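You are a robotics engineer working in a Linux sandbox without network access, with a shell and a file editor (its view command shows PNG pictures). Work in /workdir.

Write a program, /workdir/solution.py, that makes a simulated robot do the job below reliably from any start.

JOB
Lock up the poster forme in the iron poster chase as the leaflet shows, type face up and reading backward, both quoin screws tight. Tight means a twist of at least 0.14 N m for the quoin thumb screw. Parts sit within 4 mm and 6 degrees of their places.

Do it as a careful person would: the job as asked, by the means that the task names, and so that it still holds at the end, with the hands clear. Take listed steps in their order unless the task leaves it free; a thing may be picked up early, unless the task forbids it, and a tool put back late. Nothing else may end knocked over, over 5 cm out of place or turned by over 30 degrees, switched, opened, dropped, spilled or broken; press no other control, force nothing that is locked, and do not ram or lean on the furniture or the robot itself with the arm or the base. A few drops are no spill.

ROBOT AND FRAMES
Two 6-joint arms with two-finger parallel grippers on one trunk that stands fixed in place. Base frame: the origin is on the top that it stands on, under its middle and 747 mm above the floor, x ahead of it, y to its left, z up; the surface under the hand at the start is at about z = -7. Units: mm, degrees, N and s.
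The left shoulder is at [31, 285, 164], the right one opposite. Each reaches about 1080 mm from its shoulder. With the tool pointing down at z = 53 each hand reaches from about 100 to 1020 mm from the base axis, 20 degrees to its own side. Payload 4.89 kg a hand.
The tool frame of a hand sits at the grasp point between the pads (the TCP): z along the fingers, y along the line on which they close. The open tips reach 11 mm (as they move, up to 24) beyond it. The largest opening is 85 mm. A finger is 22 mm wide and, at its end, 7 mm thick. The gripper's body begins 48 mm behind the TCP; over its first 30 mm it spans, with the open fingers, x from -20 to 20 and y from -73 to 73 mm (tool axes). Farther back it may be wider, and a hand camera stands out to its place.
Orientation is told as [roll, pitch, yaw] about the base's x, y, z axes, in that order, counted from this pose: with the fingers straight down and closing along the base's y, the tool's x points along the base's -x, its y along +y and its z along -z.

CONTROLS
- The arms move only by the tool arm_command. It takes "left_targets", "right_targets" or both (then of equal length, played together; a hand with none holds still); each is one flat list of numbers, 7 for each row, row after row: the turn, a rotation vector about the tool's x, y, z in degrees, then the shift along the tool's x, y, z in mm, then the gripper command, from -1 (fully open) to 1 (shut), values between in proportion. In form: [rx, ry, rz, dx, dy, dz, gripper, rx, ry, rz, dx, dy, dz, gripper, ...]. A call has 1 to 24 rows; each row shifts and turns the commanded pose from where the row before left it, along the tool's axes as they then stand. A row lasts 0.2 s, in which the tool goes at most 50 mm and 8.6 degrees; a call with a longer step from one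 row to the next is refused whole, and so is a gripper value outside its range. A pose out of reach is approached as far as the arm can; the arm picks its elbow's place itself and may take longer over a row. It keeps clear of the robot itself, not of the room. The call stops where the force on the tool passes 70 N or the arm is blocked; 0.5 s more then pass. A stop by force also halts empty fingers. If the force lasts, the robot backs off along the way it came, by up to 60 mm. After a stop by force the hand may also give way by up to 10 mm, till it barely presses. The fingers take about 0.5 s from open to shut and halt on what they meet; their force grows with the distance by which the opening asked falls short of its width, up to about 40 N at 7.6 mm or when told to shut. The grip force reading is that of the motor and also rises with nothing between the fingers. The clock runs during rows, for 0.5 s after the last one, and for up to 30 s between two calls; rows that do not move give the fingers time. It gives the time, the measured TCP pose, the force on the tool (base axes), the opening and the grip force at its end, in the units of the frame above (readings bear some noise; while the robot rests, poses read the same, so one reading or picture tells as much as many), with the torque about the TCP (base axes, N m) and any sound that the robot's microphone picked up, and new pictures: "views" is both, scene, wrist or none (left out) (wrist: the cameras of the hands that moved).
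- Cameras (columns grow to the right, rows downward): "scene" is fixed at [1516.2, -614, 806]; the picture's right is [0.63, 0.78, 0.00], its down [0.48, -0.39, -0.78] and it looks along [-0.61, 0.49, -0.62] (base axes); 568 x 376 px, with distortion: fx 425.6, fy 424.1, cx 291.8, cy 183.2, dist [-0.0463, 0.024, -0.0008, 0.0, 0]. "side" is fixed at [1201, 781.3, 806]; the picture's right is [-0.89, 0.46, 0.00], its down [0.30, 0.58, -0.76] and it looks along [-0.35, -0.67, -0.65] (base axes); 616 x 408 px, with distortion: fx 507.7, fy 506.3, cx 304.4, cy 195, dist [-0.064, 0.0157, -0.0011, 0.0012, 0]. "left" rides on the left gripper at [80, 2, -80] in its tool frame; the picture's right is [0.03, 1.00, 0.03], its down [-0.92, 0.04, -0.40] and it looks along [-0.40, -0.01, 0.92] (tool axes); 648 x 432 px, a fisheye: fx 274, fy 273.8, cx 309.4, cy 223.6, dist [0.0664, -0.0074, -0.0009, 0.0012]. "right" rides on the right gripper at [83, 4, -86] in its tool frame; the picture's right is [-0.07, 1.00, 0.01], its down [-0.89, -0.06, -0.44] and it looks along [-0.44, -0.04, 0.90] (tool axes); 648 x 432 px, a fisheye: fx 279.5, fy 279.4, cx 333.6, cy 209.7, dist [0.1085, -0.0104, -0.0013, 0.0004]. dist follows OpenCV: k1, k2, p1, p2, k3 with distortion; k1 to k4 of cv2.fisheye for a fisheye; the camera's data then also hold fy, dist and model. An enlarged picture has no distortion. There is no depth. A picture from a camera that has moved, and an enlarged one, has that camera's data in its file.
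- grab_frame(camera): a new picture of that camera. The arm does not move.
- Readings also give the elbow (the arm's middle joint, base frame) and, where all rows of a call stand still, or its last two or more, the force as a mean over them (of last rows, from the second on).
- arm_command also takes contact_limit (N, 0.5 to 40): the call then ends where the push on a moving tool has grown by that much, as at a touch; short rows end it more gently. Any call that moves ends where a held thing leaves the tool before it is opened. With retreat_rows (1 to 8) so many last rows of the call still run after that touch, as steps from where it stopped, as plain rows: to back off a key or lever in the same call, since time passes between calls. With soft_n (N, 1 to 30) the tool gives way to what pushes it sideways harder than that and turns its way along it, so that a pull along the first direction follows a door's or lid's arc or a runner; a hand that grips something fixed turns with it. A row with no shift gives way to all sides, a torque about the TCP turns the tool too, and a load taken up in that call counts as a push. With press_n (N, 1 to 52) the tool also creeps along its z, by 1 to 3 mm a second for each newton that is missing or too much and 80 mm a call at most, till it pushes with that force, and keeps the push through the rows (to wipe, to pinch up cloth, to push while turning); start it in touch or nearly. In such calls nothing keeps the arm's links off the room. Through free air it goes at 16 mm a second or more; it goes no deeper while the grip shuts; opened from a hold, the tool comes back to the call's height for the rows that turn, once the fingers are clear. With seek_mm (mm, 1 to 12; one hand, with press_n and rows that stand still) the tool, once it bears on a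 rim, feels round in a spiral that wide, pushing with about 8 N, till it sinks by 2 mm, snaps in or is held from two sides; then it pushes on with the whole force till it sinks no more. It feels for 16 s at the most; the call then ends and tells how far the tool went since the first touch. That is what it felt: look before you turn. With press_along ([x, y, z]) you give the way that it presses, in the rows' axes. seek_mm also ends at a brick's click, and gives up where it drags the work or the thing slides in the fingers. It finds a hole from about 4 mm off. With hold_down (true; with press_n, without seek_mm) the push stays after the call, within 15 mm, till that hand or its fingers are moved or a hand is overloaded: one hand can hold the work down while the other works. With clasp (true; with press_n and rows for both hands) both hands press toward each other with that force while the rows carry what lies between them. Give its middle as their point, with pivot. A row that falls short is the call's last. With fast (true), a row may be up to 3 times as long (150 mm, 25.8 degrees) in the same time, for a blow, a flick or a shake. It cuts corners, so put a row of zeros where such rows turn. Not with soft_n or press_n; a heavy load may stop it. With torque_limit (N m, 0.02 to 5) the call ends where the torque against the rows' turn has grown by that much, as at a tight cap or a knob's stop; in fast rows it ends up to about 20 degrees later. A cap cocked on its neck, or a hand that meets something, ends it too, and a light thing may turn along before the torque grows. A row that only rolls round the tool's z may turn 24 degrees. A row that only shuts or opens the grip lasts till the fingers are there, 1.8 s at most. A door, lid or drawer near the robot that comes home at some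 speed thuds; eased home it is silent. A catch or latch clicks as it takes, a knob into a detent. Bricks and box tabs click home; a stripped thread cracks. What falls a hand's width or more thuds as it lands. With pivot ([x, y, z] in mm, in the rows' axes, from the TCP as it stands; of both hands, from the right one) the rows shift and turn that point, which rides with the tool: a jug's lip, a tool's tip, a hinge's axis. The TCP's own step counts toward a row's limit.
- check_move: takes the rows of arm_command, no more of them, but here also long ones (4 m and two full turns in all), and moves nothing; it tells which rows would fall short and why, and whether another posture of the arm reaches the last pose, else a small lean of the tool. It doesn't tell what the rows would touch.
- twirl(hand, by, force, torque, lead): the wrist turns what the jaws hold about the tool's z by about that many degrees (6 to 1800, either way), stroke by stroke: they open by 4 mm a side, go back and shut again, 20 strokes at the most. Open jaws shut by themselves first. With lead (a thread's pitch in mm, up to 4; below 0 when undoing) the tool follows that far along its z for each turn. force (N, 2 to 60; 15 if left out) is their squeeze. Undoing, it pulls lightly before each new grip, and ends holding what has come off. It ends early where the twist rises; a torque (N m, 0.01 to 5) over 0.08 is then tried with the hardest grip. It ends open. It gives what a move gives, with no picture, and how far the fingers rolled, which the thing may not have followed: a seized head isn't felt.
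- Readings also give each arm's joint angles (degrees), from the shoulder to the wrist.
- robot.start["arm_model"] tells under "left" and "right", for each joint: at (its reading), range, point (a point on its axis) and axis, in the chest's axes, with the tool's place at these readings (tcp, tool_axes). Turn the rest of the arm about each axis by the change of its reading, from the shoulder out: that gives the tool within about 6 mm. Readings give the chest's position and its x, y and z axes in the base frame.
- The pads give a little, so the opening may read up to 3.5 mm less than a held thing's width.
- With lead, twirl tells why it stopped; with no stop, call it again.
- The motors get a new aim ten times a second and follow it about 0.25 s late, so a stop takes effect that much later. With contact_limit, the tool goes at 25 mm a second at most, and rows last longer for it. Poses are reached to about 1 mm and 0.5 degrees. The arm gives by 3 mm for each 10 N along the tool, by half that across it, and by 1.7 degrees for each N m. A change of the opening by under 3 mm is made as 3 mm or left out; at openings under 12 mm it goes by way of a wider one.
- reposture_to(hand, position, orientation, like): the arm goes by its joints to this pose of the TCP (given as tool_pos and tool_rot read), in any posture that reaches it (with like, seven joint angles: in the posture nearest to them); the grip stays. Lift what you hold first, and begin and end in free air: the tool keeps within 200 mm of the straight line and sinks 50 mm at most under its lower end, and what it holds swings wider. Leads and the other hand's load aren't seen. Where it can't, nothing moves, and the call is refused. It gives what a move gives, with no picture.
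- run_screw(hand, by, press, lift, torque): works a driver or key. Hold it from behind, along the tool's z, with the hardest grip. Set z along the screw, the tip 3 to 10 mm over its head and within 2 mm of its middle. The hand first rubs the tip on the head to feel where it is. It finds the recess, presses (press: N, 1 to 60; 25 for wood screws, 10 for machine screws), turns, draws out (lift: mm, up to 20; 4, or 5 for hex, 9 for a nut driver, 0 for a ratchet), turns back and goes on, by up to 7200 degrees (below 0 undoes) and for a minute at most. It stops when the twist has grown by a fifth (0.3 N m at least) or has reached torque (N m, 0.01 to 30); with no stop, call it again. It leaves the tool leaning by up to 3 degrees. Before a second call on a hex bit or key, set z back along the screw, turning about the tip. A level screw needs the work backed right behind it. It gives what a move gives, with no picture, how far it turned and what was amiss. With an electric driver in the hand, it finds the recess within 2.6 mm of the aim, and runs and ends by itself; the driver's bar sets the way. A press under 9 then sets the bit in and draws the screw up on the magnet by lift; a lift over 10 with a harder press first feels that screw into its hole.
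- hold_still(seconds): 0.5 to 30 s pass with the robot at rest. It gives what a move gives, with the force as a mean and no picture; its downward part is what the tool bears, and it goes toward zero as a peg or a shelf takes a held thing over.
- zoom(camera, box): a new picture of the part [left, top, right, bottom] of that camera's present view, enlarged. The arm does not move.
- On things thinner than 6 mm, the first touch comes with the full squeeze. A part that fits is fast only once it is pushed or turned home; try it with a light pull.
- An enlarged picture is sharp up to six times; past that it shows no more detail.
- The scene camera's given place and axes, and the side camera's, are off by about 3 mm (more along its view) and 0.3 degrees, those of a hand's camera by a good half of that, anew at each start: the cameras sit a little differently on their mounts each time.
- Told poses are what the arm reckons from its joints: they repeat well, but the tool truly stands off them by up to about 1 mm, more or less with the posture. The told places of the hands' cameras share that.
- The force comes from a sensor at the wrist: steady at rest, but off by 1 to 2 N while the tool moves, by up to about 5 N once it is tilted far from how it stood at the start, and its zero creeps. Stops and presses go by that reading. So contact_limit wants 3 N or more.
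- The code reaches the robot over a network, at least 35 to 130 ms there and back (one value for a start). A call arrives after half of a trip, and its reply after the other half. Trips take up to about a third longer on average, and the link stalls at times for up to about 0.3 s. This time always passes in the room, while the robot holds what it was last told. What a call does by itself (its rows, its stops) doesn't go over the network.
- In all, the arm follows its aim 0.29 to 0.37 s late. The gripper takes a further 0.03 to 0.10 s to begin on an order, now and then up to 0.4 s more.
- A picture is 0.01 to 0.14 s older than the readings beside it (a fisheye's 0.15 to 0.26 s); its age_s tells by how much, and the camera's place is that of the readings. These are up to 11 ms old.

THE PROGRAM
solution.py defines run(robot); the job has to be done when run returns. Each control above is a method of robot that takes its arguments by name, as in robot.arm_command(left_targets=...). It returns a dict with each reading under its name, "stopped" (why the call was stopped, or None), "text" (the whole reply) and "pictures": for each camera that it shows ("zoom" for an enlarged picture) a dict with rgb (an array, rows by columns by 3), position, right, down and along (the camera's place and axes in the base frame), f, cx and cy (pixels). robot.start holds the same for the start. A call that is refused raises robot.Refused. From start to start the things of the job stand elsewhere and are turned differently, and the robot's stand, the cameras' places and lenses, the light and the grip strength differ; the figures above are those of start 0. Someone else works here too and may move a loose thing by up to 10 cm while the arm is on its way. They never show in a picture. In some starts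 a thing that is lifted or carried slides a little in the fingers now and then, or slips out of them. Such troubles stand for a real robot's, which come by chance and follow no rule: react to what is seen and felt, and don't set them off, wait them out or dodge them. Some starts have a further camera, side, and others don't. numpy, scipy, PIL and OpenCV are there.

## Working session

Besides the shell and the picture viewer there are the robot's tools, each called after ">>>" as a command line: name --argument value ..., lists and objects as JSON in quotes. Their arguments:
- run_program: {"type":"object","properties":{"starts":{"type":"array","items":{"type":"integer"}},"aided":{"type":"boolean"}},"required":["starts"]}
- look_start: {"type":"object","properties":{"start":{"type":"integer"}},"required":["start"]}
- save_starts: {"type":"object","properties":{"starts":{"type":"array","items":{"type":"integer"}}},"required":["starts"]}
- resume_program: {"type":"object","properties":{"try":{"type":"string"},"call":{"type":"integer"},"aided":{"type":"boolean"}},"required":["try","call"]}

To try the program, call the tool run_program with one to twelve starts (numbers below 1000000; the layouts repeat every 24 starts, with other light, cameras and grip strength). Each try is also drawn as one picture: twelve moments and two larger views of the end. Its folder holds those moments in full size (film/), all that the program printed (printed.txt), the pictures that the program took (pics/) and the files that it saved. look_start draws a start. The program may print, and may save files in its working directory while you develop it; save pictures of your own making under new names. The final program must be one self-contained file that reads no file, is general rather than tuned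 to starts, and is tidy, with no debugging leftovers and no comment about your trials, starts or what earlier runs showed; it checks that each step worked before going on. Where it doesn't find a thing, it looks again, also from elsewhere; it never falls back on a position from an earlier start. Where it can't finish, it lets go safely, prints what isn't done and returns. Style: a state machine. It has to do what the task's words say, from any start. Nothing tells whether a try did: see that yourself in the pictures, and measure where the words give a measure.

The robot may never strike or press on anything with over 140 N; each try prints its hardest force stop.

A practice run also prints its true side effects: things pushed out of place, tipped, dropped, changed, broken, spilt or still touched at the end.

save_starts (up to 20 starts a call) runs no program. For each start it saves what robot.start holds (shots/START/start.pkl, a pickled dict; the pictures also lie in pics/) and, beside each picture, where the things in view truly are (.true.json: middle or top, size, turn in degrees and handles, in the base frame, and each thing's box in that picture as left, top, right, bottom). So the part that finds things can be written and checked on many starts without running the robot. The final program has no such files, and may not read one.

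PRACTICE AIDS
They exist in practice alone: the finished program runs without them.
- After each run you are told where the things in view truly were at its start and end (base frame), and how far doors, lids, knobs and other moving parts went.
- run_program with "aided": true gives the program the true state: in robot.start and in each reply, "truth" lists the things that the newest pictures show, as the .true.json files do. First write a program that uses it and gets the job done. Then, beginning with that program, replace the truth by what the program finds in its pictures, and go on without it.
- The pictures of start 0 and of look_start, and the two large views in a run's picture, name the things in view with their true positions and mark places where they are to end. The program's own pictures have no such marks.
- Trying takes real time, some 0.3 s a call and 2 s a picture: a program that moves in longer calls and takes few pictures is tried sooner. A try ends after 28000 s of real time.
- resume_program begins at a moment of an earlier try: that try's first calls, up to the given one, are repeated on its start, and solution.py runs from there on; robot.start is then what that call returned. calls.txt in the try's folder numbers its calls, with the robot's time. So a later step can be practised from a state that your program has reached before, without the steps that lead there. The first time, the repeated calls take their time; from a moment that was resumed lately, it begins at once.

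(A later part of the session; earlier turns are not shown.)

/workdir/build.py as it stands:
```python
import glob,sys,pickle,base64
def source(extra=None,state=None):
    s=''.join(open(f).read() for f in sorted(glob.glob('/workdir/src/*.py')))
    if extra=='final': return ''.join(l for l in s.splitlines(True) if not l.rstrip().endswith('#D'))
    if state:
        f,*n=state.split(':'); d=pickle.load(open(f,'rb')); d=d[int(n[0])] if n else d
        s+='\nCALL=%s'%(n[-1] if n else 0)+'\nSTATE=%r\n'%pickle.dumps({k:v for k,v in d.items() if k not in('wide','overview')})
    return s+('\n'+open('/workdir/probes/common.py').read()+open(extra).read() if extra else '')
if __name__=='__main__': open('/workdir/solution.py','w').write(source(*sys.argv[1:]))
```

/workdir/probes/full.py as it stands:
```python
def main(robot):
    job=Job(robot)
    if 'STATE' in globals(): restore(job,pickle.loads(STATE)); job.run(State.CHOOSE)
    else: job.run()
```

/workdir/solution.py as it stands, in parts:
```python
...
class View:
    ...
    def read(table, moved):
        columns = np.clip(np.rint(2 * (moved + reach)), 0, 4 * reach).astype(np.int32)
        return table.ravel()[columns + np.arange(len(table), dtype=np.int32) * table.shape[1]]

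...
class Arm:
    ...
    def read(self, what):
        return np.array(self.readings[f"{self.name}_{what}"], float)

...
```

```bash
cd /workdir; cat src/40_kinematics.py; cat src/34_fixtures.py
```

```text
# ----------------------------------------------------------------------------
# The arms' geometry. A posture is [swing of the arm, reach of its wrist,
# height of the TCP, outward tilt, sideways lean and roll of the tool].
# ----------------------------------------------------------------------------
DOWN = turn(Y * 180)
WIDE = 85.2
FINGER_WIDTH, FINGER_THICKNESS, TIP_THICKNESS, TIP_LENGTH = 22.0, 12.5, 7.0, 4.5
UPPER_ARM, FOREARM, WRIST_ASIDE, WRIST_AHEAD, TOOL_LENGTH = 425.0, 392.0, 134.0, 100.0, 242.0
OVERSHOOT = 1.5  # near full stretch, so much more reach lowers the elbow a good deal
FOREARM_RADII = [41] * 19 + [57, 57, 57, 52, 46]
LIMITS = np.array([[-80, 60, -30, -50, -55, -170], [80, 815, 650, 70, 55, 170]])
EFFORT = np.array([12.0, 1.0, 1.0, 5.0, 5.0, 2.0])
PARKED = np.array([-2.0, 250.0, 420.0, 0.0, 0.0, 0.0])
LOOKING_BACK = np.array([10.0, 220.0, 430.0, -22.0, 0.0, 0.0])
TRUNK = Box.standing(130, 130, 0, 700)
BASES = [Box.standing(200, 200, -15, 100).at(shift([60, y, 0])) for y in (-420, 420)]


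def tip_reach(opening):
    """How far the finger tips stand beyond the TCP."""
    return 57.15 * np.sqrt(1 - (opening / 114.3 - 0.1028) ** 2) - 32.85


def fingers(opening):
    """The ends of both fingers as boxes in the tool's frame."""
    tip, x = tip_reach(opening), FINGER_WIDTH / 2
    return [Box.between([-x, side * opening / 2, tip - top], [x, side * (opening / 2 + thickness), tip - bottom])
            for side in (-1, 1)
            for thickness, bottom, top in ((TIP_THICKNESS, 0, TIP_LENGTH), (FINGER_THICKNESS, TIP_LENGTH, 38))]


def hand_balls(opening):
    """The gripper above its fingers, with its camera, as rows of centre and radius in the tool's frame."""
    knuckle = opening / 2 + 18
    return np.array([[0, -knuckle, -38, 20], [0, knuckle, -38, 20], [0, -52, -66, 23], [0, 52, -66, 23],
                     [0, 0, -88, 42], [0, 0, -125, 45], [0, 0, -165, 45], [0, 0, -205, 42],
                     [84, 2, -100, 30], [50, 0, -125, 25], [-48, 0, -85, 28]], float)


def awkwardness(postures):
    """A far roll counts a little; an outward swing counts more, for it turns the shoulder toward other work."""
    return np.abs(postures[:, 5]) / 30 + 2 * np.maximum(-6 - postures[:, 0], 0)


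def gaps(balls, others):
    """For each set of balls, its least distance from the other balls."""
    apart = cdist(balls[..., :3].reshape(-1, 3), others[:, :3]) - others[:, 3]
    return (apart.min(1, initial=1e3).reshape(balls.shape[:2]) - balls[..., 3]).min(1)


class Linkage:
    """Relates the postures of one arm, its tool's poses and the room that it takes up."""

    def __init__(self, side):
        self.inward = np.array([1, -side, 1])
        self.shoulder = np.array([60.0, 420.0 * side, 164.0])
        self.beside = np.empty((0, 4))  # balls on the tops of the things that stand by the shoulder

    def axes(self, swing):
        cos, sin = np.cos(swing)[:, None], np.sin(swing)[:, None]
        return (cos * X + sin * Y) * self.inward, (cos * Y - sin * X) * self.inward

    def postures(self, poses):
        poses = np.reshape(poses, (-1, 4, 4))
        tool_x, tool_z = poses[:, :3, 0], poses[:, :3, 2]
        wrist = poses[:, :3, 3] - TOOL_LENGTH * tool_z - self.shoulder
        swing = np.radians(heading(wrist * self.inward)) - np.arcsin(np.minimum(WRIST_ASIDE / norm(wrist[:, :2]), 1))
        out, aside = self.axes(swing)
        tilt = np.arctan2((tool_z * out).sum(1), -tool_z[:, 2])
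        lean = np.arcsin(np.clip((tool_z * aside).sum(1), -1, 1))
        back = -np.cos(tilt)[:, None] * out - np.sin(tilt)[:, None] * Z
        roll = np.arctan2((np.cross(tool_z, back) * tool_x).sum(1), (back * tool_x).sum(1))
        reach = (wrist * out).sum(1) - WRIST_AHEAD * np.cos(tilt)
        return np.column_stack([np.degrees(swing), reach, poses[:, 2, 3], *np.degrees([tilt, lean, roll])])

    def joints(self, postures):
        """The tool's poses, and for each the first wrist joint and the arm's two level axes."""
        postures = np.reshape(postures, (-1, 6))
        out, aside = self.axes(np.radians(postures[:, 0]))
        tilt, lean, roll = np.radians(postures[:, 3:]).T[..., None]
        ahead = np.cos(tilt) * out + np.sin(tilt) * Z
        tool_z = np.cos(lean) * (np.sin(tilt) * out - np.cos(tilt) * Z) + np.sin(lean) * aside
        tool_x = -np.cos(roll) * ahead - np.sin(roll) * np.cross(tool_z, ahead)
        onward = WRIST_ASIDE * aside + WRIST_AHEAD * ahead + TOOL_LENGTH * tool_z
        wrist = self.shoulder + postures[:, 1:2] * out
        wrist[:, 2] = postures[:, 2] - onward[:, 2]
        poses = np.tile(np.eye(4), (len(postures), 1, 1))
        poses[:, :3] = np.stack([tool_x, np.cross(tool_z, tool_x), tool_z, wrist + onward], -1)
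        return poses, wrist, out, aside

    def poses(self, postures):
        return self.joints(postures)[0]

    def allows(self, postures):
        span = norm(self.joints(postures)[1] - self.shoulder)
        return ((postures > LIMITS[0]) & (postures < LIMITS[1])).all(1) & (span > 150) & (span < 811)

    def body(self, postures):
        """For each posture, the balls that fill the arm's upper and its lower half."""
        poses, wrist, out, aside = self.joints(postures)
        span = norm(wrist - self.shoulder) + OVERSHOOT
        rise = np.arcsin((wrist[:, 2] - self.shoulder[2]) / span)
        rise += np.arccos(np.clip((span ** 2 + UPPER_ARM ** 2 - FOREARM ** 2) / (2 * span * UPPER_ARM), -1, 1))
        elbow = self.shoulder + UPPER_ARM * (np.cos(rise)[:, None] * out + np.sin(rise)[:, None] * Z)
        shoulder = np.broadcast_to(self.shoulder, wrist.shape)

        def rod(start, end, radius, count):
            return np.insert(np.linspace(start, end, count, axis=1), 3, radius, -1)

        upper = [rod(shoulder - 120 * Z, shoulder, 65, 3), rod(shoulder + 70 * aside, shoulder + 155 * aside, 60, 3),
                 rod(shoulder + 138 * aside, elbow + 138 * aside, 54, 12),
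                 rod(elbow + 25 * aside, elbow + 147 * aside, 56, 6)]
        second, third = wrist + WRIST_ASIDE * aside, poses[:, :3, 3] - TOOL_LENGTH * poses[:, :3, 2]
        lower = [rod(elbow + 7 * aside, wrist + 7 * aside, FOREARM_RADII, 24), rod(wrist - 20 * aside, second, 43, 6),
                 rod(1.3 * second - 0.3 * third, third, [47, 45, 45, 45, 45], 5)]
        return np.hstack(upper), np.hstack(lower)


def placed_balls(poses, balls):
    centres = balls[:, :3] @ poses[:, :3, :3].transpose(0, 2, 1) + poses[:, None, :3, 3]
    return np.dstack([centres, np.broadcast_to(balls[:, 3], centres.shape[:2])])


@dataclass
class Space:
    """What one arm has to keep clear of: tall boxes, low boxes, the bench's top and the other arm."""
    linkage: Linkage
    tall: list
    low: list
    floor: float
    other: np.ndarray

    def arm_room(self, postures, opening=WIDE):
        """The least clearance of the arm and the gripper's body in each posture."""
        postures = np.reshape(postures, (-1, 6))
        possible, room = self.linkage.allows(postures), np.full(len(postures), -1e3)
        if possible.any():
            upper, lower = self.linkage.body(postures[possible])
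            hand = placed_balls(self.linkage.poses(postures[possible]), hand_balls(opening))
            whole = np.hstack([upper[:, 8:], lower, hand])
            own = norm(hand[:, :, None, :3] - upper[:, None, :16, :3]) - hand[:, :, None, 3] - upper[:, None, :16, 3]
            rooms = [own.min((1, 2)) - 8, gaps(whole[:, ::2], self.other) - 30,
                     gaps(upper[:, 3:6], self.linkage.beside), (hand[..., 2] - hand[..., 3]).min(1) - self.floor]
            rooms += [(box.distance(whole[..., :3]) - whole[..., 3]).min(1) for box in self.tall]
            rooms += [(box.distance(hand[..., :3]) - hand[..., 3]).min(1) + 4 for box in self.low]
            room[possible] = np.min(rooms, 0)
        return room

    def tip_room(self, poses, boxes, spacing=11):
        """The least clearance, in each pose of the tool, of boxes that ride with it."""
        poses = np.reshape(poses, (-1, 4, 4))
        local = np.vstack([box.points(spacing) for box in boxes])
        points = placed_balls(poses, np.insert(local, 3, 0, 1))[..., :3]
        room = np.minimum(points[..., 2].min(1) - self.floor, 30)
        for box in (*self.tall, *self.low):
            near = box.distance(poses[:, :3, 3]) < norm(local).max() + 30
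            if near.any():
                room[near] = np.minimum(room[near], box.distance(points[near]).min(1))
        return room

    def own_room(self, postures, boxes):
        """The least clearance, in each posture, of boxes that ride with the tool from the arm's upper half."""
        balls = np.insert(np.vstack([box.points(25) for box in boxes]), 3, 0, 1)
        points, upper = placed_balls(self.linkage.poses(postures), balls), self.linkage.body(postures)[0]
        return (norm(points[:, :, None, :3] - upper[:, None, :12, :3]) - upper[:, None, :12, 3]).min((1, 2)) - 10

    def route(self, start, goal, opening, load, effort):
        """Postures that lead from one posture to another with room to spare, or None."""
        def room(postures):
            tips = self.tip_room(self.linkage.poses(postures), [*fingers(opening), *load])
            own = self.own_room(postures, load or fingers(opening)[::2])
            return np.column_stack([self.arm_room(postures, opening), tips, own])

        def leg(one, other):
            return np.linspace(one, other, int(norm((other - one) * EFFORT) / 12) + 2)

        wanted = np.minimum(room(np.array([start, goal])).min(0) - 1.5 * effort, np.array([18, 10, 20]) / effort ** 0.5)
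        stops = [start, goal]
        for end, roll, (pull, lift) in itertools.product(
                (start, goal), (start[5], goal[5]), ((0, 0), (6, 25), (30, 70), (-70, 40), (90, 180), (190, 330))):
            stops.append([*(end[:5] + [0, -pull, lift, 0, 0]), roll])
        chance = np.random.default_rng()
        for spread in np.linspace(0.2, 1.5, 30 * effort):
            stop = start + chance.random() * (goal - start) + spread * chance.normal(size=6) * [12, 110, 0, 6, 0, 30]
            stops.append(stop + [0, 0, spread * 250 * chance.random(), 0, 0, 0])
        for end, spread in itertools.product((start, goal), np.linspace(20, 130, 70 * (effort - 1))):
            stops.append(end + spread * (chance.normal(size=6) / EFFORT + [0, 0, 0.7, 0, 0, 0]))
        stops = np.array(stops)
        stops = stops[(room(stops) >= wanted).all(1)]
        costs, checked = (cdist(stops * EFFORT, stops * EFFORT) + 40) ** effort, set()
        for _ in range(300 * effort):
            before = dijkstra(costs, indices=0, return_predecessors=True)[1]
            if before[1] < 0:
                break
            chain = [(before[1], 1)]
            while chain[0][0]:
                chain.insert(0, (before[chain[0][0]], chain[0][0]))
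            for one, other in chain:
                if (one, other) not in checked and (room(leg(stops[one], stops[other])) < wanted).any():
                    costs[one, other] = costs[other, one] = np.inf
                    break
                checked.add((one, other))
            else:
                return np.vstack([leg(stops[one], stops[other]) for one, other in chain])
        return None


# ----------------------------------------------------------------------------
# Finding the chase and the tall things round it
# ----------------------------------------------------------------------------
SCALES = np.arange(0.88, 1.13, 0.03)


def find_chase(view, low, high, z, step):
    """The pose, scale and support of the chase in one view; its white label tells which wall is the head."""
    def best_fit(guesses):
        spans = dict(x=1.7 * step, y=1.7 * step, rz=step, scale=0.02)
        fits = [(scale, *fit([view], CHASE.scaled(scale), pose, spans)) for pose, scale in guesses]
        scale, pose, growth, support = max(fits, key=last, default=(1.0, np.eye(4), 1.0, 0.0))
        return pose, scale * growth, support

    chart = Chart([view], low, high, step)
    guesses = [(pose, scale) for scale in SCALES for pose in chart.search(CHASE.scaled(scale), z, 2, 180)]
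    found, size, _ = best_fit(guesses)
    labels = [size * (Box.standing(40, 8, LOW, LOW).points(2) + Y * (depth + WALL) / 2) for depth in INSIDE[::-1]]
    ways = [found @ turn(Z * spin) for spin in range(0, 360, 90)]
    whiteness = [view.colours(view.project(carry(way, label))).mean() for way, label in zip(ways, 2 * labels)]
    heads = [way for way, white in zip(ways, whiteness) if white > sorted(whiteness)[-2] + 35]
    return best_fit(itertools.product(heads, SCALES))


def calibrate(views, pose, scale, offsets):
    """Fit the chase, at the height that was felt, and the hands' cameras to each other.

    Returns the pose, the scale and the support, and for each arm its camera's
    correction and how far its told poses lie off.
    """
    arms = list(dict.fromkeys(view.arm for view in views))
    lenses = {view.arm: shift(carry(inverse(view.tool), view.eye)) for view in views}
    pose, growth, _ = fit(views, CHASE.scaled(scale), pose, dict(x=6, y=6, rz=1, scale=0.05))
    state = pose, scale * growth, {arm: (np.eye(4), offsets[arm]) for arm in arms}

    def changed(numbers):
        hands = {arm: (lenses[arm] @ shift(own[:3]) @ turn(own[3:6]) @ inverse(lenses[arm]) @ state[2][arm][0],
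                       state[2][arm][1] + [*own[6:], 0]) for arm, own in zip(arms, numbers[4:].reshape(-1, 8))}
        return state[0] @ flat(*numbers[:2], 0, numbers[2]), state[1] * (1 + numbers[3]), hands

    def trace(numbers):
        moved, size, hands = changed(numbers)
        return [carry(view.tool @ inverse(view.tool @ hands[view.arm][0]) @ shift(hands[view.arm][1]) @ moved,
                      size * CHASE.points[mask]) for view, mask in zip(views, seen)]

    shape = CHASE.scaled(state[1]).at(pose)
    seen = [view.sees(shape.points, [box.grown(-0.5) for box in shape.solids]) for view in views]
    spreads = [5, 5, 1, 0.05] + [0.5, 0.5, 0.8, 0.1, 0.1, 0.1, 0.2, 0.2] * len(arms)
    for coarse in (6, 3, 1.5, 1):
        numbers, support = align(views, trace, [shape.tangents[mask] for mask in seen], [], spreads, coarse)
        state = changed(numbers)
    return state[0], state[1], support.mean(), state[2]


def find_cards(views, chase_pose, z, exact=()):
    """The standing cards behind the chase's head, as placed shapes; the exact views have the last word."""
    region = Box.between([-520, 80, -100], [520, 460, 100]).at(chase_pose)
    corners = region.grown(240).points(1e4)
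    chart, cards = Chart(views, corners.min(0), corners.max(0), 8), []

    def refined(pose, scale, play, witnesses=views):
        spans = dict(x=play, y=1.5 * play, rz=play / 6, scale=0.012)
        pose, growth, support = fit(witnesses, CARD.scaled(scale), pose, spans, [one.solids[0] for one in cards])
        return pose, scale * growth, support

    def judged(pose, scale):
        """The cameras disagree a little, so each view bears the card out by itself."""
        pose, scale, _ = refined(pose, scale, 3)
        screens, spans = [one.solids[0] for one in cards], dict(x=2, y=2, z=2, rz=0.3)
        return pose, scale, np.mean([fit([view], CARD.scaled(scale), pose, spans, screens)[2] for view in views])

    while len(cards) < 2:
        feet = [CHASE.solids[-1].at(chase_pose), *(one.solids[1] for one in cards)]
        feet = [foot.grown([-15, -15, 3]) for foot in feet]
        allowed = (region.distance(chart.points(z)) < 0) & chart.outside([foot.grown(30) for foot in feet])
        tries = [refined(pose, scale, 10) for scale in np.arange(0.9, 1.11, 0.025)
                 for pose in chart.search(CARD.scaled(scale), z, 6, allowed=allowed)
                 if not any(CARD.solids[1].grown([-25, -25, 0]).at(pose).meets(foot) for foot in feet)]
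        tries = [judged(*refined(pose, scale, 4)[:2]) for pose, scale, _ in sorted(tries, key=last)[-10:]]
        pose, scale, support = max(tries, key=last, default=(None, None, 0.0))
        if support < 0.48:
            break
        was=pose#D
        for play in (6, 4, 2) if exact else ():
            pose, scale, _ = refined(pose, scale, play, exact)
        print('card',f([support,scale],3),f((pose-was)[:2,3]),f(carry(inverse(chase_pose),pose[:3,3])))#D
        cards.append(CARD.scaled(scale).at(pose))
    return cards


def find_frames(view, shoulder, z):
    """Points on the tops of the etching press's green frames, as far as they stand just ahead of a shoulder."""
    points = Chart([view], shoulder + [40, -240, 0], shoulder + 240, 2).points(z)
    red, green, blue = np.moveaxis(np.log(cv2.blur(view.colours(view.project(points)), (3, 3)) + 20), -1, 0)
    tops = cv2.morphologyEx(np.uint8((green > red + 0.25) & (green > blue + 0.02)), cv2.MORPH_OPEN, np.ones((4, 4)))
    points = points[::3, ::3][tops[::3, ::3] > 0]
    return points[norm(points - shoulder) < 240]
```

```bash
cd /workdir; python build.py probes/full.py; python -c "import ast;ast.parse(open('solution.py').read())"; cp -r src /tmp/src_049; df -h /workdir | tail -1; du -sh runs
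```

```text
/dev/vda        252G   20G   62G  25% /
19G	runs
```

>>> run_program --starts '[279,303,312,313,327,295,296,298,299,300,301,316]'

```text
start 279: the program ran to its end; ended at 1824 s after 891 calls; force stops 0; side effects: none; picture: runs/049_start279/film.png
truly, at the start (base frame, mm): poster letter p middle [874.0, -364.0, 9.0], turned 130.0 degrees; poster letter r middle [666.0, -331.0, 9.0], turned -155.0 degrees; poster letter i middle [703.0, -466.0, 9.0], turned 160.0 degrees; poster letter n middle [704.0, -248.0, 9.0], turned -164.0 degrees; poster letter t middle [884.0, -442.0, 9.0], turned 75.0 degrees; poster letter s middle [641.0, -250.0, 9.0], turned 95.0 degrees; poster letter a middle [928.0, -105.0, 9.0], turned -156.0 degrees; poster letter l middle [905.0, -252.0, 9.0], turned 146.0 degrees; poster letter e middle [829.0, -259.0, 9.0], turned -79.0 degrees; beech furniture stick middle [962.0, 66.0, 6.0], turned 154.0 degrees; beech furniture stick middle [708.0, 138.0, 6.0], turned 70.0 degrees; brass rule middle [855.0, 427.0, 9.0], turned -138.0 degrees; red side stick middle [610.0, 166.0, 6.0], turned 97.0 degrees; steel quoin middle [834.0, 249.0, 10.0], turned -150.0 degrees; steel quoin middle [784.0, -566.0, 10.0], turned 154.0 degrees; quoin thumb screw middle [615.0, 332.0, 11.0], turned 68.0 degrees
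truly, at the end (base frame, mm): poster letter p middle [673.0, -41.0, 21.0], turned 93.0 degrees; poster letter r middle [674.0, -71.0, 21.0], turned 93.0 degrees; poster letter i middle [676.0, -95.0, 21.0], turned -87.0 degrees; poster letter n middle [677.0, -119.0, 21.0], turned 93.0 degrees; poster letter t middle [678.0, -150.0, 21.0], turned 93.0 degrees; poster letter s middle [734.0, -41.0, 21.0], turned 93.0 degrees; poster letter a middle [736.0, -77.0, 21.0], turned 93.0 degrees; poster letter l middle [737.0, -112.0, 21.0], turned 93.0 degrees; poster letter e middle [739.0, -144.0, 21.0], turned 93.0 degrees; beech furniture stick middle [769.0, -90.0, 17.0], turned 93.0 degrees; beech furniture stick middle [643.0, -97.0, 17.0], turned 93.0 degrees; brass rule middle [706.0, -93.0, 21.0], turned 93.0 degrees; red side stick middle [713.0, -16.0, 17.0], turned 3.0 degrees; steel quoin middle [789.0, -90.0, 21.0], turned 92.0 degrees; steel quoin middle [712.0, 3.0, 21.0], turned -178.0 degrees; quoin thumb screw middle [789.0, -90.0, 33.0], turned -117.0 degrees
locked {1: 3}

start 303: the simulator could not run this start; take another

start 312: the program ran to its end; ended at 2387 s after 1230 calls; force stops 0; side effects: none; picture: runs/049_start312/film.png
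truly, at the start (base frame, mm): poster letter p middle [978.0, 9.0, 5.0], turned -169.0 degrees; poster letter r middle [1035.0, -88.0, 5.0], turned -88.0 degrees; poster letter i middle [1070.0, -278.0, 5.0], turned -137.0 degrees; poster letter n middle [797.0, -385.0, 5.0], turned 136.0 degrees; poster letter t middle [814.0, -306.0, 5.0], turned -156.0 degrees; poster letter s middle [717.0, -246.0, 5.0], turned -169.0 degrees; poster letter a middle [882.0, -384.0, 5.0], turned 33.0 degrees; poster letter l middle [749.0, -311.0, 5.0], turned -66.0 degrees; poster letter e middle [889.0, -196.0, 5.0], turned 155.0 degrees; beech furniture stick middle [864.0, 286.0, 2.0], turned 176.0 degrees; beech furniture stick middle [680.0, 167.0, 2.0], turned -79.0 degrees; brass rule middle [911.0, 153.0, 5.0], turned -2.0 degrees; red side stick middle [782.0, 174.0, 2.0], turned -79.0 degrees; steel quoin middle [731.0, 226.0, 6.0], turned -74.0 degrees; steel quoin middle [788.0, -524.0, 6.0], turned -110.0 degrees; quoin thumb screw middle [654.0, 497.0, 7.0], turned 153.0 degrees
truly, at the end (base frame, mm): poster letter p middle [737.0, -14.0, 18.0], turned 96.0 degrees; poster letter r middle [740.0, -46.0, 18.0], turned 96.0 degrees; poster letter i middle [743.0, -70.0, 18.0], turned -84.0 degrees; poster letter n middle [746.0, -95.0, 18.0], turned 96.0 degrees; poster letter t middle [749.0, -127.0, 18.0], turned 96.0 degrees; poster letter s middle [801.0, -9.0, 18.0], turned 96.0 degrees; poster letter a middle [805.0, -48.0, 18.0], turned 96.0 degrees; poster letter l middle [809.0, -84.0, 18.0], turned 96.0 degrees; poster letter e middle [813.0, -118.0, 18.0], turned 96.0 degrees; beech furniture stick middle [708.0, -73.0, 14.0], turned 96.0 degrees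; beech furniture stick middle [841.0, -59.0, 14.0], turned 96.0 degrees; brass rule middle [775.0, -66.0, 18.0], turned 96.0 degrees; red side stick middle [777.0, 16.0, 14.0], turned 6.0 degrees; steel quoin middle [776.0, 35.0, 18.0], turned 5.0 degrees; steel quoin middle [862.0, -57.0, 18.0], turned 95.0 degrees; quoin thumb screw middle [862.0, -57.0, 30.0], turned 32.0 degrees
locked {1: 4, 3: 2}

start 313: the program ran to its end; ended at 1745 s after 869 calls; force stops 0; side effects: none; picture: runs/049_start313/film.png
truly, at the start (base frame, mm): poster letter p middle [766.0, -447.0, 5.0], turned -128.0 degrees; poster letter r middle [671.0, -424.0, 5.0], turned 149.0 degrees; poster letter i middle [584.0, -414.0, 5.0], turned 16.0 degrees; poster letter n middle [925.0, -373.0, 5.0], turned -164.0 degrees; poster letter t middle [871.0, -471.0, 5.0], turned -175.0 degrees; poster letter s middle [608.0, -338.0, 5.0], turned -81.0 degrees; poster letter a middle [767.0, -316.0, 5.0], turned 176.0 degrees; poster letter l middle [884.0, -215.0, 5.0], turned -127.0 degrees; poster letter e middle [837.0, -326.0, 5.0], turned -10.0 degrees; beech furniture stick middle [715.0, 73.0, 1.0], turned -94.0 degrees; beech furniture stick middle [765.0, 91.0, 1.0], turned -82.0 degrees; brass rule middle [711.0, -590.0, 5.0], turned -30.0 degrees; red side stick middle [662.0, 193.0, 1.0], turned 102.0 degrees; steel quoin middle [989.0, -84.0, 5.0], turned 120.0 degrees; steel quoin middle [654.0, 369.0, 5.0], turned 164.0 degrees; quoin thumb screw middle [868.0, -128.0, 7.0], turned -48.0 degrees
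truly, at the end (base frame, mm): poster letter p middle [661.0, -110.0, 17.0], turned 86.0 degrees; poster letter r middle [658.0, -143.0, 17.0], turned 86.0 degrees; poster letter i middle [656.0, -168.0, 17.0], turned 86.0 degrees; poster letter n middle [655.0, -194.0, 17.0], turned 86.0 degrees; poster letter t middle [652.0, -226.0, 17.0], turned 86.0 degrees; poster letter s middle [725.0, -118.0, 17.0], turned 86.0 degrees; poster letter a middle [723.0, -157.0, 17.0], turned 86.0 degrees; poster letter l middle [720.0, -194.0, 17.0], turned 86.0 degrees; poster letter e middle [717.0, -229.0, 17.0], turned 86.0 degrees; beech furniture stick middle [757.0, -175.0, 14.0], turned 86.0 degrees; beech furniture stick middle [621.0, -165.0, 14.0], turned -94.0 degrees; brass rule middle [689.0, -170.0, 17.0], turned 86.0 degrees; red side stick middle [706.0, -88.0, 14.0], turned -5.0 degrees; steel quoin middle [706.0, -68.0, 18.0], turned 175.0 degrees; steel quoin middle [777.0, -177.0, 18.0], turned -95.0 degrees; quoin thumb screw middle [777.0, -177.0, 30.0], turned -21.0 degrees
locked {}

start 327: the program ran to its end; ended at 1681 s after 846 calls; force stops 0; side effects: none; picture: runs/049_start327/film.png
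truly, at the start (base frame, mm): poster letter p middle [874.0, -364.0, 9.0], turned 130.0 degrees; poster letter r middle [666.0, -331.0, 9.0], turned -155.0 degrees; poster letter i middle [703.0, -466.0, 9.0], turned 160.0 degrees; poster letter n middle [704.0, -248.0, 9.0], turned -164.0 degrees; poster letter t middle [884.0, -442.0, 9.0], turned 75.0 degrees; poster letter s middle [641.0, -250.0, 9.0], turned 95.0 degrees; poster letter a middle [928.0, -105.0, 9.0], turned -156.0 degrees; poster letter l middle [905.0, -252.0, 9.0], turned 146.0 degrees; poster letter e middle [829.0, -259.0, 9.0], turned -79.0 degrees; beech furniture stick middle [962.0, 66.0, 6.0], turned 154.0 degrees; beech furniture stick middle [708.0, 138.0, 6.0], turned 70.0 degrees; brass rule middle [855.0, 427.0, 9.0], turned -138.0 degrees; red side stick middle [610.0, 166.0, 6.0], turned 97.0 degrees; steel quoin middle [834.0, 249.0, 10.0], turned -150.0 degrees; steel quoin middle [784.0, -566.0, 10.0], turned 154.0 degrees; quoin thumb screw middle [615.0, 332.0, 11.0], turned 68.0 degrees
truly, at the end (base frame, mm): poster letter p middle [673.0, -41.0, 21.0], turned 93.0 degrees; poster letter r middle [674.0, -72.0, 21.0], turned 93.0 degrees; poster letter i middle [676.0, -95.0, 21.0], turned -87.0 degrees; poster letter n middle [677.0, -119.0, 21.0], turned 93.0 degrees; poster letter t middle [678.0, -150.0, 21.0], turned 93.0 degrees; poster letter s middle [734.0, -41.0, 21.0], turned 93.0 degrees; poster letter a middle [736.0, -78.0, 21.0], turned 93.0 degrees; poster letter l middle [737.0, -112.0, 21.0], turned 93.0 degrees; poster letter e middle [739.0, -144.0, 21.0], turned 93.0 degrees; beech furniture stick middle [769.0, -90.0, 18.0], turned 93.0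 degrees; beech furniture stick middle [643.0, -97.0, 17.0], turned 93.0 degrees; brass rule middle [706.0, -93.0, 21.0], turned 93.0 degrees; red side stick middle [713.0, -15.0, 17.0], turned 2.0 degrees; steel quoin middle [788.0, -89.0, 21.0], turned 92.0 degrees; steel quoin middle [710.0, 3.0, 21.0], turned -178.0 degrees; quoin thumb screw middle [788.0, -89.0, 33.0], turned -157.0 degrees
locked {11: 3}

start 295: the program ran to its end; ended at 2186 s after 1172 calls; force stops 0; side effects: none; picture: runs/049_start295/film.png
truly, at the start (base frame, mm): poster letter p middle [968.0, -447.0, 3.0], turned 77.0 degrees; poster letter r middle [892.0, -274.0, 3.0], turned 71.0 degrees; poster letter i middle [940.0, -205.0, 3.0], turned 146.0 degrees; poster letter n middle [795.0, -358.0, 3.0], turned -83.0 degrees; poster letter t middle [756.0, -434.0, 3.0], turned -68.0 degrees; poster letter s middle [733.0, -304.0, 3.0], turned 141.0 degrees; poster letter a middle [853.0, -526.0, 3.0], turned 74.0 degrees; poster letter l middle [974.0, -358.0, 3.0], turned -88.0 degrees; poster letter e middle [901.0, -380.0, 3.0], turned -95.0 degrees; beech furniture stick middle [971.0, 286.0, -1.0], turned -156.0 degrees; beech furniture stick middle [722.0, -510.0, -1.0], turned -16.0 degrees; brass rule middle [849.0, 136.0, 3.0], turned -82.0 degrees; red side stick middle [864.0, 431.0, -1.0], turned 165.0 degrees; steel quoin middle [1052.0, -31.0, 3.0], turned 27.0 degrees; steel quoin middle [707.0, 149.0, 3.0], turned 92.0 degrees; quoin thumb screw middle [908.0, 224.0, 4.0], turned -166.0 degrees
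truly, at the end (base frame, mm): poster letter p middle [751.0, -50.0, 14.0], turned 86.0 degrees; poster letter r middle [749.0, -79.0, 14.0], turned 86.0 degrees; poster letter i middle [747.0, -101.0, 14.0], turned -94.0 degrees; poster letter n middle [745.0, -125.0, 14.0], turned 86.0 degrees; poster letter t middle [743.0, -154.0, 14.0], turned 86.0 degrees; poster letter s middle [810.0, -56.0, 14.0], turned 86.0 degrees; poster letter a middle [807.0, -92.0, 14.0], turned 86.0 degrees; poster letter l middle [804.0, -125.0, 14.0], turned 86.0 degrees; poster letter e middle [802.0, -156.0, 14.0], turned 86.0 degrees; beech furniture stick middle [837.0, -108.0, 11.0], turned 86.0 degrees; beech furniture stick middle [716.0, -99.0, 11.0], turned 86.0 degrees; brass rule middle [776.0, -103.0, 14.0], turned -94.0 degrees; red side stick middle [793.0, -30.0, 11.0], turned -5.0 degrees; steel quoin middle [856.0, -110.0, 14.0], turned 84.0 degrees; steel quoin middle [793.0, -12.0, 14.0], turned -5.0 degrees; quoin thumb screw middle [793.0, -12.0, 25.0], turned -105.0 degrees
locked {7: 5}

start 296: the program ran to its end; ended at 2152 s after 1098 calls; force stops 0; side effects: none; picture: runs/049_start296/film.png
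truly, at the start (base frame, mm): poster letter p middle [949.0, -258.0, 5.0], turned 172.0 degrees; poster letter r middle [715.0, -261.0, 5.0], turned 31.0 degrees; poster letter i middle [813.0, -298.0, 5.0], turned -108.0 degrees; poster letter n middle [952.0, 9.0, 5.0], turned 62.0 degrees; poster letter t middle [1020.0, -399.0, 5.0], turned 84.0 degrees; poster letter s middle [1009.0, -181.0, 5.0], turned 135.0 degrees; poster letter a middle [790.0, -235.0, 5.0], turned 157.0 degrees; poster letter l middle [875.0, -359.0, 5.0], turned 96.0 degrees; poster letter e middle [713.0, -396.0, 5.0], turned -179.0 degrees; beech furniture stick middle [757.0, 209.0, 1.0], turned -99.0 degrees; beech furniture stick middle [803.0, 231.0, 1.0], turned 93.0 degrees; brass rule middle [874.0, -509.0, 5.0], turned 169.0 degrees; red side stick middle [686.0, 190.0, 1.0], turned 101.0 degrees; steel quoin middle [986.0, 186.0, 5.0], turned 151.0 degrees; steel quoin middle [967.0, 321.0, 5.0], turned 32.0 degrees; quoin thumb screw middle [765.0, 482.0, 7.0], turned -37.0 degrees
truly, at the end (base frame, mm): poster letter p middle [735.0, 10.0, 16.0], turned 92.0 degrees; poster letter r middle [737.0, -20.0, 16.0], turned 92.0 degrees; poster letter i middle [737.0, -43.0, 16.0], turned -88.0 degrees; poster letter n middle [738.0, -66.0, 16.0], turned 92.0 degrees; poster letter t middle [739.0, -96.0, 16.0], turned 92.0 degrees; poster letter s middle [795.0, 10.0, 16.0], turned 92.0 degrees; poster letter a middle [797.0, -26.0, 16.0], turned 92.0 degrees; poster letter l middle [798.0, -60.0, 16.0], turned 92.0 degrees; poster letter e middle [799.0, -92.0, 16.0], turned 92.0 degrees; beech furniture stick middle [829.0, -39.0, 13.0], turned 92.0 degrees; beech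 furniture stick middle [705.0, -44.0, 13.0], turned -88.0 degrees; brass rule middle [767.0, -42.0, 16.0], turned -88.0 degrees; red side stick middle [775.0, 35.0, 13.0], turned -179.0 degrees; steel quoin middle [773.0, 52.0, 17.0], turned -179.0 degrees; steel quoin middle [848.0, -39.0, 17.0], turned -89.0 degrees; quoin thumb screw middle [848.0, -39.0, 28.0], turned 94.0 degrees
locked {1: 3, 7: 2}

start 298: the program ran to its end; ended at 1550 s after 863 calls; force stops 0; side effects: none; picture: runs/049_start298/film.png
truly, at the start (base frame, mm): poster letter p middle [740.0, -526.0, 10.0], turned -71.0 degrees; poster letter r middle [637.0, -303.0, 10.0], turned 91.0 degrees; poster letter i middle [668.0, -374.0, 10.0], turned 61.0 degrees; poster letter n middle [743.0, -316.0, 10.0], turned -91.0 degrees; poster letter t middle [805.0, -429.0, 10.0], turned -1.0 degrees; poster letter s middle [654.0, -198.0, 10.0], turned -92.0 degrees; poster letter a middle [729.0, -230.0, 10.0], turned -137.0 degrees; poster letter l middle [965.0, -206.0, 10.0], turned -2.0 degrees; poster letter e middle [639.0, -487.0, 10.0], turned -88.0 degrees; beech furniture stick middle [843.0, 476.0, 6.0], turned -32.0 degrees; beech furniture stick middle [759.0, 185.0, 6.0], turned 82.0 degrees; brass rule middle [988.0, 16.0, 10.0], turned 65.0 degrees; red side stick middle [688.0, 224.0, 6.0], turned 75.0 degrees; steel quoin middle [960.0, 206.0, 10.0], turned 24.0 degrees; steel quoin middle [889.0, -432.0, 10.0], turned 100.0 degrees; quoin thumb screw middle [926.0, 58.0, 11.0], turned -29.0 degrees
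truly, at the end (base frame, mm): poster letter p middle [711.0, 6.0, 22.0], turned 83.0 degrees; poster letter r middle [707.0, -27.0, 22.0], turned 83.0 degrees; poster letter i middle [704.0, -52.0, 22.0], turned 83.0 degrees; poster letter n middle [701.0, -78.0, 22.0], turned 83.0 degrees; poster letter t middle [697.0, -111.0, 22.0], turned 83.0 degrees; poster letter s middle [776.0, -4.0, 22.0], turned 83.0 degrees; poster letter a middle [771.0, -43.0, 22.0], turned 83.0 degrees; poster letter l middle [767.0, -81.0, 22.0], turned 83.0 degrees; poster letter e middle [763.0, -115.0, 22.0], turned 83.0 degrees; beech furniture stick middle [805.0, -64.0, 18.0], turned -97.0 degrees; beech furniture stick middle [669.0, -47.0, 18.0], turned 83.0 degrees; brass rule middle [737.0, -56.0, 22.0], turned 83.0 degrees; red side stick middle [759.0, 27.0, 18.0], turned -8.0 degrees; steel quoin middle [760.0, 46.0, 23.0], turned -8.0 degrees; steel quoin middle [826.0, -66.0, 23.0], turned -98.0 degrees; quoin thumb screw middle [760.0, 46.0, 35.0], turned -62.0 degrees
locked {}

start 299: the program ran to its end; ended at 2072 s after 1058 calls; force stops 0; side effects: none; picture: runs/049_start299/film.png
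truly, at the start (base frame, mm): poster letter p middle [683.0, -612.0, 2.0], turned 57.0 degrees; poster letter r middle [849.0, -420.0, 2.0], turned 150.0 degrees; poster letter i middle [1073.0, -326.0, 2.0], turned -16.0 degrees; poster letter n middle [748.0, -485.0, 2.0], turned 90.0 degrees; poster letter t middle [819.0, -314.0, 2.0], turned 170.0 degrees; poster letter s middle [952.0, -126.0, 2.0], turned -137.0 degrees; poster letter a middle [943.0, -360.0, 2.0], turned 74.0 degrees; poster letter l middle [985.0, -197.0, 2.0], turned 78.0 degrees; poster letter e middle [734.0, -380.0, 2.0], turned 144.0 degrees; beech furniture stick middle [920.0, 368.0, -1.0], turned -126.0 degrees; beech furniture stick middle [957.0, 56.0, -1.0], turned -160.0 degrees; brass rule middle [797.0, 117.0, 2.0], turned 89.0 degrees; red side stick middle [737.0, 248.0, -1.0], turned -84.0 degrees; steel quoin middle [946.0, 179.0, 3.0], turned -24.0 degrees; steel quoin middle [871.0, -531.0, 3.0], turned 173.0 degrees; quoin thumb screw middle [743.0, 84.0, 4.0], turned 124.0 degrees
truly, at the end (base frame, mm): poster letter p middle [742.0, -79.0, 14.0], turned 88.0 degrees; poster letter r middle [742.0, -108.0, 14.0], turned 88.0 degrees; poster letter i middle [741.0, -131.0, 14.0], turned 88.0 degrees; poster letter n middle [740.0, -155.0, 14.0], turned 88.0 degrees; poster letter t middle [739.0, -185.0, 14.0], turned 88.0 degrees; poster letter s middle [803.0, -82.0, 14.0], turned 88.0 degrees; poster letter a middle [802.0, -118.0, 14.0], turned 88.0 degrees; poster letter l middle [800.0, -153.0, 14.0], turned 88.0 degrees; poster letter e middle [800.0, -185.0, 14.0], turned 88.0 degrees; beech furniture stick middle [708.0, -130.0, 10.0], turned 88.0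 degrees; beech furniture stick middle [834.0, -134.0, 10.0], turned 88.0 degrees; brass rule middle [771.0, -132.0, 14.0], turned 88.0 degrees; red side stick middle [785.0, -56.0, 10.0], turned -2.0 degrees; steel quoin middle [783.0, -37.0, 14.0], turned 177.0 degrees; steel quoin middle [853.0, -134.0, 14.0], turned -93.0 degrees; quoin thumb screw middle [853.0, -134.0, 26.0], turned -24.0 degrees
locked {1: 3}

start 300: the program ran to its end; ended at 1889 s after 987 calls; force stops 0; side effects: none; picture: runs/049_start300/film.png
truly, at the start (base frame, mm): poster letter p middle [682.0, -136.0, 5.0], turned -136.0 degrees; poster letter r middle [966.0, -192.0, 5.0], turned 152.0 degrees; poster letter i middle [769.0, -133.0, 5.0], turned 114.0 degrees; poster letter n middle [861.0, -150.0, 5.0], turned -114.0 degrees; poster letter t middle [953.0, 109.0, 5.0], turned -97.0 degrees; poster letter s middle [757.0, -335.0, 5.0], turned 77.0 degrees; poster letter a middle [685.0, -328.0, 5.0], turned -164.0 degrees; poster letter l middle [780.0, -238.0, 5.0], turned 35.0 degrees; poster letter e middle [1046.0, -246.0, 5.0], turned 8.0 degrees; beech furniture stick middle [814.0, 558.0, 1.0], turned -10.0 degrees; beech furniture stick middle [771.0, 250.0, 1.0], turned 29.0 degrees; brass rule middle [952.0, 12.0, 5.0], turned 123.0 degrees; red side stick middle [727.0, -470.0, 1.0], turned 141.0 degrees; steel quoin middle [970.0, 270.0, 5.0], turned -107.0 degrees; steel quoin middle [690.0, 277.0, 5.0], turned 75.0 degrees; quoin thumb screw middle [692.0, 421.0, 6.0], turned 94.0 degrees
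truly, at the end (base frame, mm): poster letter p middle [728.0, 57.0, 17.0], turned 88.0 degrees; poster letter r middle [727.0, 26.0, 17.0], turned 88.0 degrees; poster letter i middle [726.0, 1.0, 17.0], turned -92.0 degrees; poster letter n middle [725.0, -24.0, 17.0], turned 88.0 degrees; poster letter t middle [724.0, -56.0, 17.0], turned 88.0 degrees; poster letter s middle [791.0, 53.0, 17.0], turned 88.0 degrees; poster letter a middle [790.0, 15.0, 17.0], turned 88.0 degrees; poster letter l middle [789.0, -22.0, 17.0], turned 88.0 degrees; poster letter e middle [788.0, -56.0, 17.0], turned 88.0 degrees; beech furniture stick middle [824.0, -2.0, 13.0], turned -92.0 degrees; beech furniture stick middle [691.0, 2.0, 13.0], turned 88.0 degrees; brass rule middle [758.0, 0.0, 17.0], turned -92.0 degrees; red side stick middle [771.0, 81.0, 13.0], turned -2.0 degrees; steel quoin middle [844.0, -3.0, 17.0], turned -93.0 degrees; steel quoin middle [772.0, 100.0, 17.0], turned -3.0 degrees; quoin thumb screw middle [844.0, -3.0, 29.0], turned 4.0 degrees
locked {1: 3}

start 301: the program ran to its end; ended at 2216 s after 1136 calls; force stops 0; side effects: none; picture: runs/049_start301/film.png
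truly, at the start (base frame, mm): poster letter p middle [856.0, -563.0, 7.0], turned 129.0 degrees; poster letter r middle [741.0, -281.0, 7.0], turned 124.0 degrees; poster letter i middle [672.0, -278.0, 7.0], turned 166.0 degrees; poster letter n middle [880.0, -357.0, 7.0], turned 96.0 degrees; poster letter t middle [952.0, -412.0, 7.0], turned -13.0 degrees; poster letter s middle [814.0, -235.0, 7.0], turned -6.0 degrees; poster letter a middle [951.0, -171.0, 7.0], turned -148.0 degrees; poster letter l middle [923.0, -285.0, 7.0], turned -49.0 degrees; poster letter e middle [973.0, -66.0, 7.0], turned -44.0 degrees; beech furniture stick middle [702.0, 409.0, 4.0], turned -93.0 degrees; beech furniture stick middle [698.0, 212.0, 4.0], turned 102.0 degrees; brass rule middle [932.0, 432.0, 7.0], turned -76.0 degrees; red side stick middle [1028.0, 105.0, 4.0], turned -70.0 degrees; steel quoin middle [874.0, 214.0, 8.0], turned 88.0 degrees; steel quoin middle [773.0, -433.0, 8.0], turned -170.0 degrees; quoin thumb screw middle [741.0, 104.0, 9.0], turned -145.0 degrees
truly, at the end (base frame, mm): poster letter p middle [736.0, 2.0, 19.0], turned 91.0 degrees; poster letter r middle [737.0, -29.0, 19.0], turned 91.0 degrees; poster letter i middle [738.0, -53.0, 19.0], turned 91.0 degrees; poster letter n middle [738.0, -77.0, 19.0], turned 91.0 degrees; poster letter t middle [739.0, -108.0, 19.0], turned 91.0 degrees; poster letter s middle [798.0, 1.0, 19.0], turned 91.0 degrees; poster letter a middle [799.0, -36.0, 19.0], turned 91.0 degrees; poster letter l middle [800.0, -72.0, 19.0], turned 91.0 degrees; poster letter e middle [801.0, -105.0, 19.0], turned 91.0 degrees; beech furniture stick middle [704.0, -53.0, 16.0], turned -89.0 degrees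; beech furniture stick middle [833.0, -50.0, 16.0], turned -89.0 degrees; brass rule middle [769.0, -52.0, 19.0], turned -89.0 degrees; red side stick middle [778.0, 27.0, 16.0], turned -179.0 degrees; steel quoin middle [778.0, 46.0, 20.0], turned -180.0 degrees; steel quoin middle [853.0, -50.0, 20.0], turned 90.0 degrees; quoin thumb screw middle [778.0, 46.0, 31.0], turned 93.0 degrees
locked {5: 2, 6: 2, 7: 5, 15: 2}

start 316: the program ran to its end; ended at 1462 s after 666 calls; force stops 0; side effects: none; picture: runs/049_start316/film.png
truly, at the start (base frame, mm): poster letter p middle [647.0, -447.0, 2.0], turned -139.0 degrees; poster letter r middle [916.0, -357.0, 2.0], turned 9.0 degrees; poster letter i middle [997.0, -376.0, 2.0], turned 48.0 degrees; poster letter n middle [932.0, -49.0, 2.0], turned -152.0 degrees; poster letter t middle [799.0, -350.0, 2.0], turned -91.0 degrees; poster letter s middle [738.0, -449.0, 2.0], turned 9.0 degrees; poster letter a middle [940.0, -226.0, 2.0], turned 7.0 degrees; poster letter l middle [1054.0, -251.0, 2.0], turned -172.0 degrees; poster letter e middle [707.0, -357.0, 2.0], turned 131.0 degrees; beech furniture stick middle [865.0, 426.0, -1.0], turned -7.0 degrees; beech furniture stick middle [733.0, 161.0, -1.0], turned 86.0 degrees; brass rule middle [826.0, 146.0, 2.0], turned 83.0 degrees; red side stick middle [689.0, 176.0, -1.0], turned 82.0 degrees; steel quoin middle [958.0, 154.0, 3.0], turned 156.0 degrees; steel quoin middle [809.0, -573.0, 3.0], turned 128.0 degrees; quoin thumb screw middle [777.0, 178.0, 4.0], turned 68.0 degrees
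truly, at the end (base frame, mm): poster letter p middle [716.0, -53.0, 15.0], turned 85.0 degrees; poster letter r middle [714.0, -86.0, 15.0], turned 86.0 degrees; poster letter i middle [712.0, -111.0, 15.0], turned 86.0 degrees; poster letter n middle [712.0, -137.0, 15.0], turned 86.0 degrees; poster letter t middle [709.0, -169.0, 15.0], turned 86.0 degrees; poster letter s middle [738.0, -449.0, 2.0], turned 9.0 degrees; poster letter a middle [940.0, -226.0, 2.0], turned 7.0 degrees; poster letter l middle [1054.0, -251.0, 2.0], turned -172.0 degrees; poster letter e middle [707.0, -357.0, 2.0], turned 131.0 degrees; beech furniture stick middle [873.0, -284.0, -1.0], turned 71.0 degrees; beech furniture stick middle [677.0, -107.0, 11.0], turned -94.0 degrees; brass rule middle [857.0, 79.0, 18.0], turned 92.0 degrees; red side stick middle [611.0, -118.0, 0.0], turned -91.0 degrees; steel quoin middle [965.0, 275.0, 3.0], turned -180.0 degrees; steel quoin middle [809.0, -573.0, 3.0], turned 128.0 degrees; quoin thumb screw middle [777.0, 178.0, 4.0], turned 68.0 degrees
Not done: the rule is not in its place {6: 19}
```

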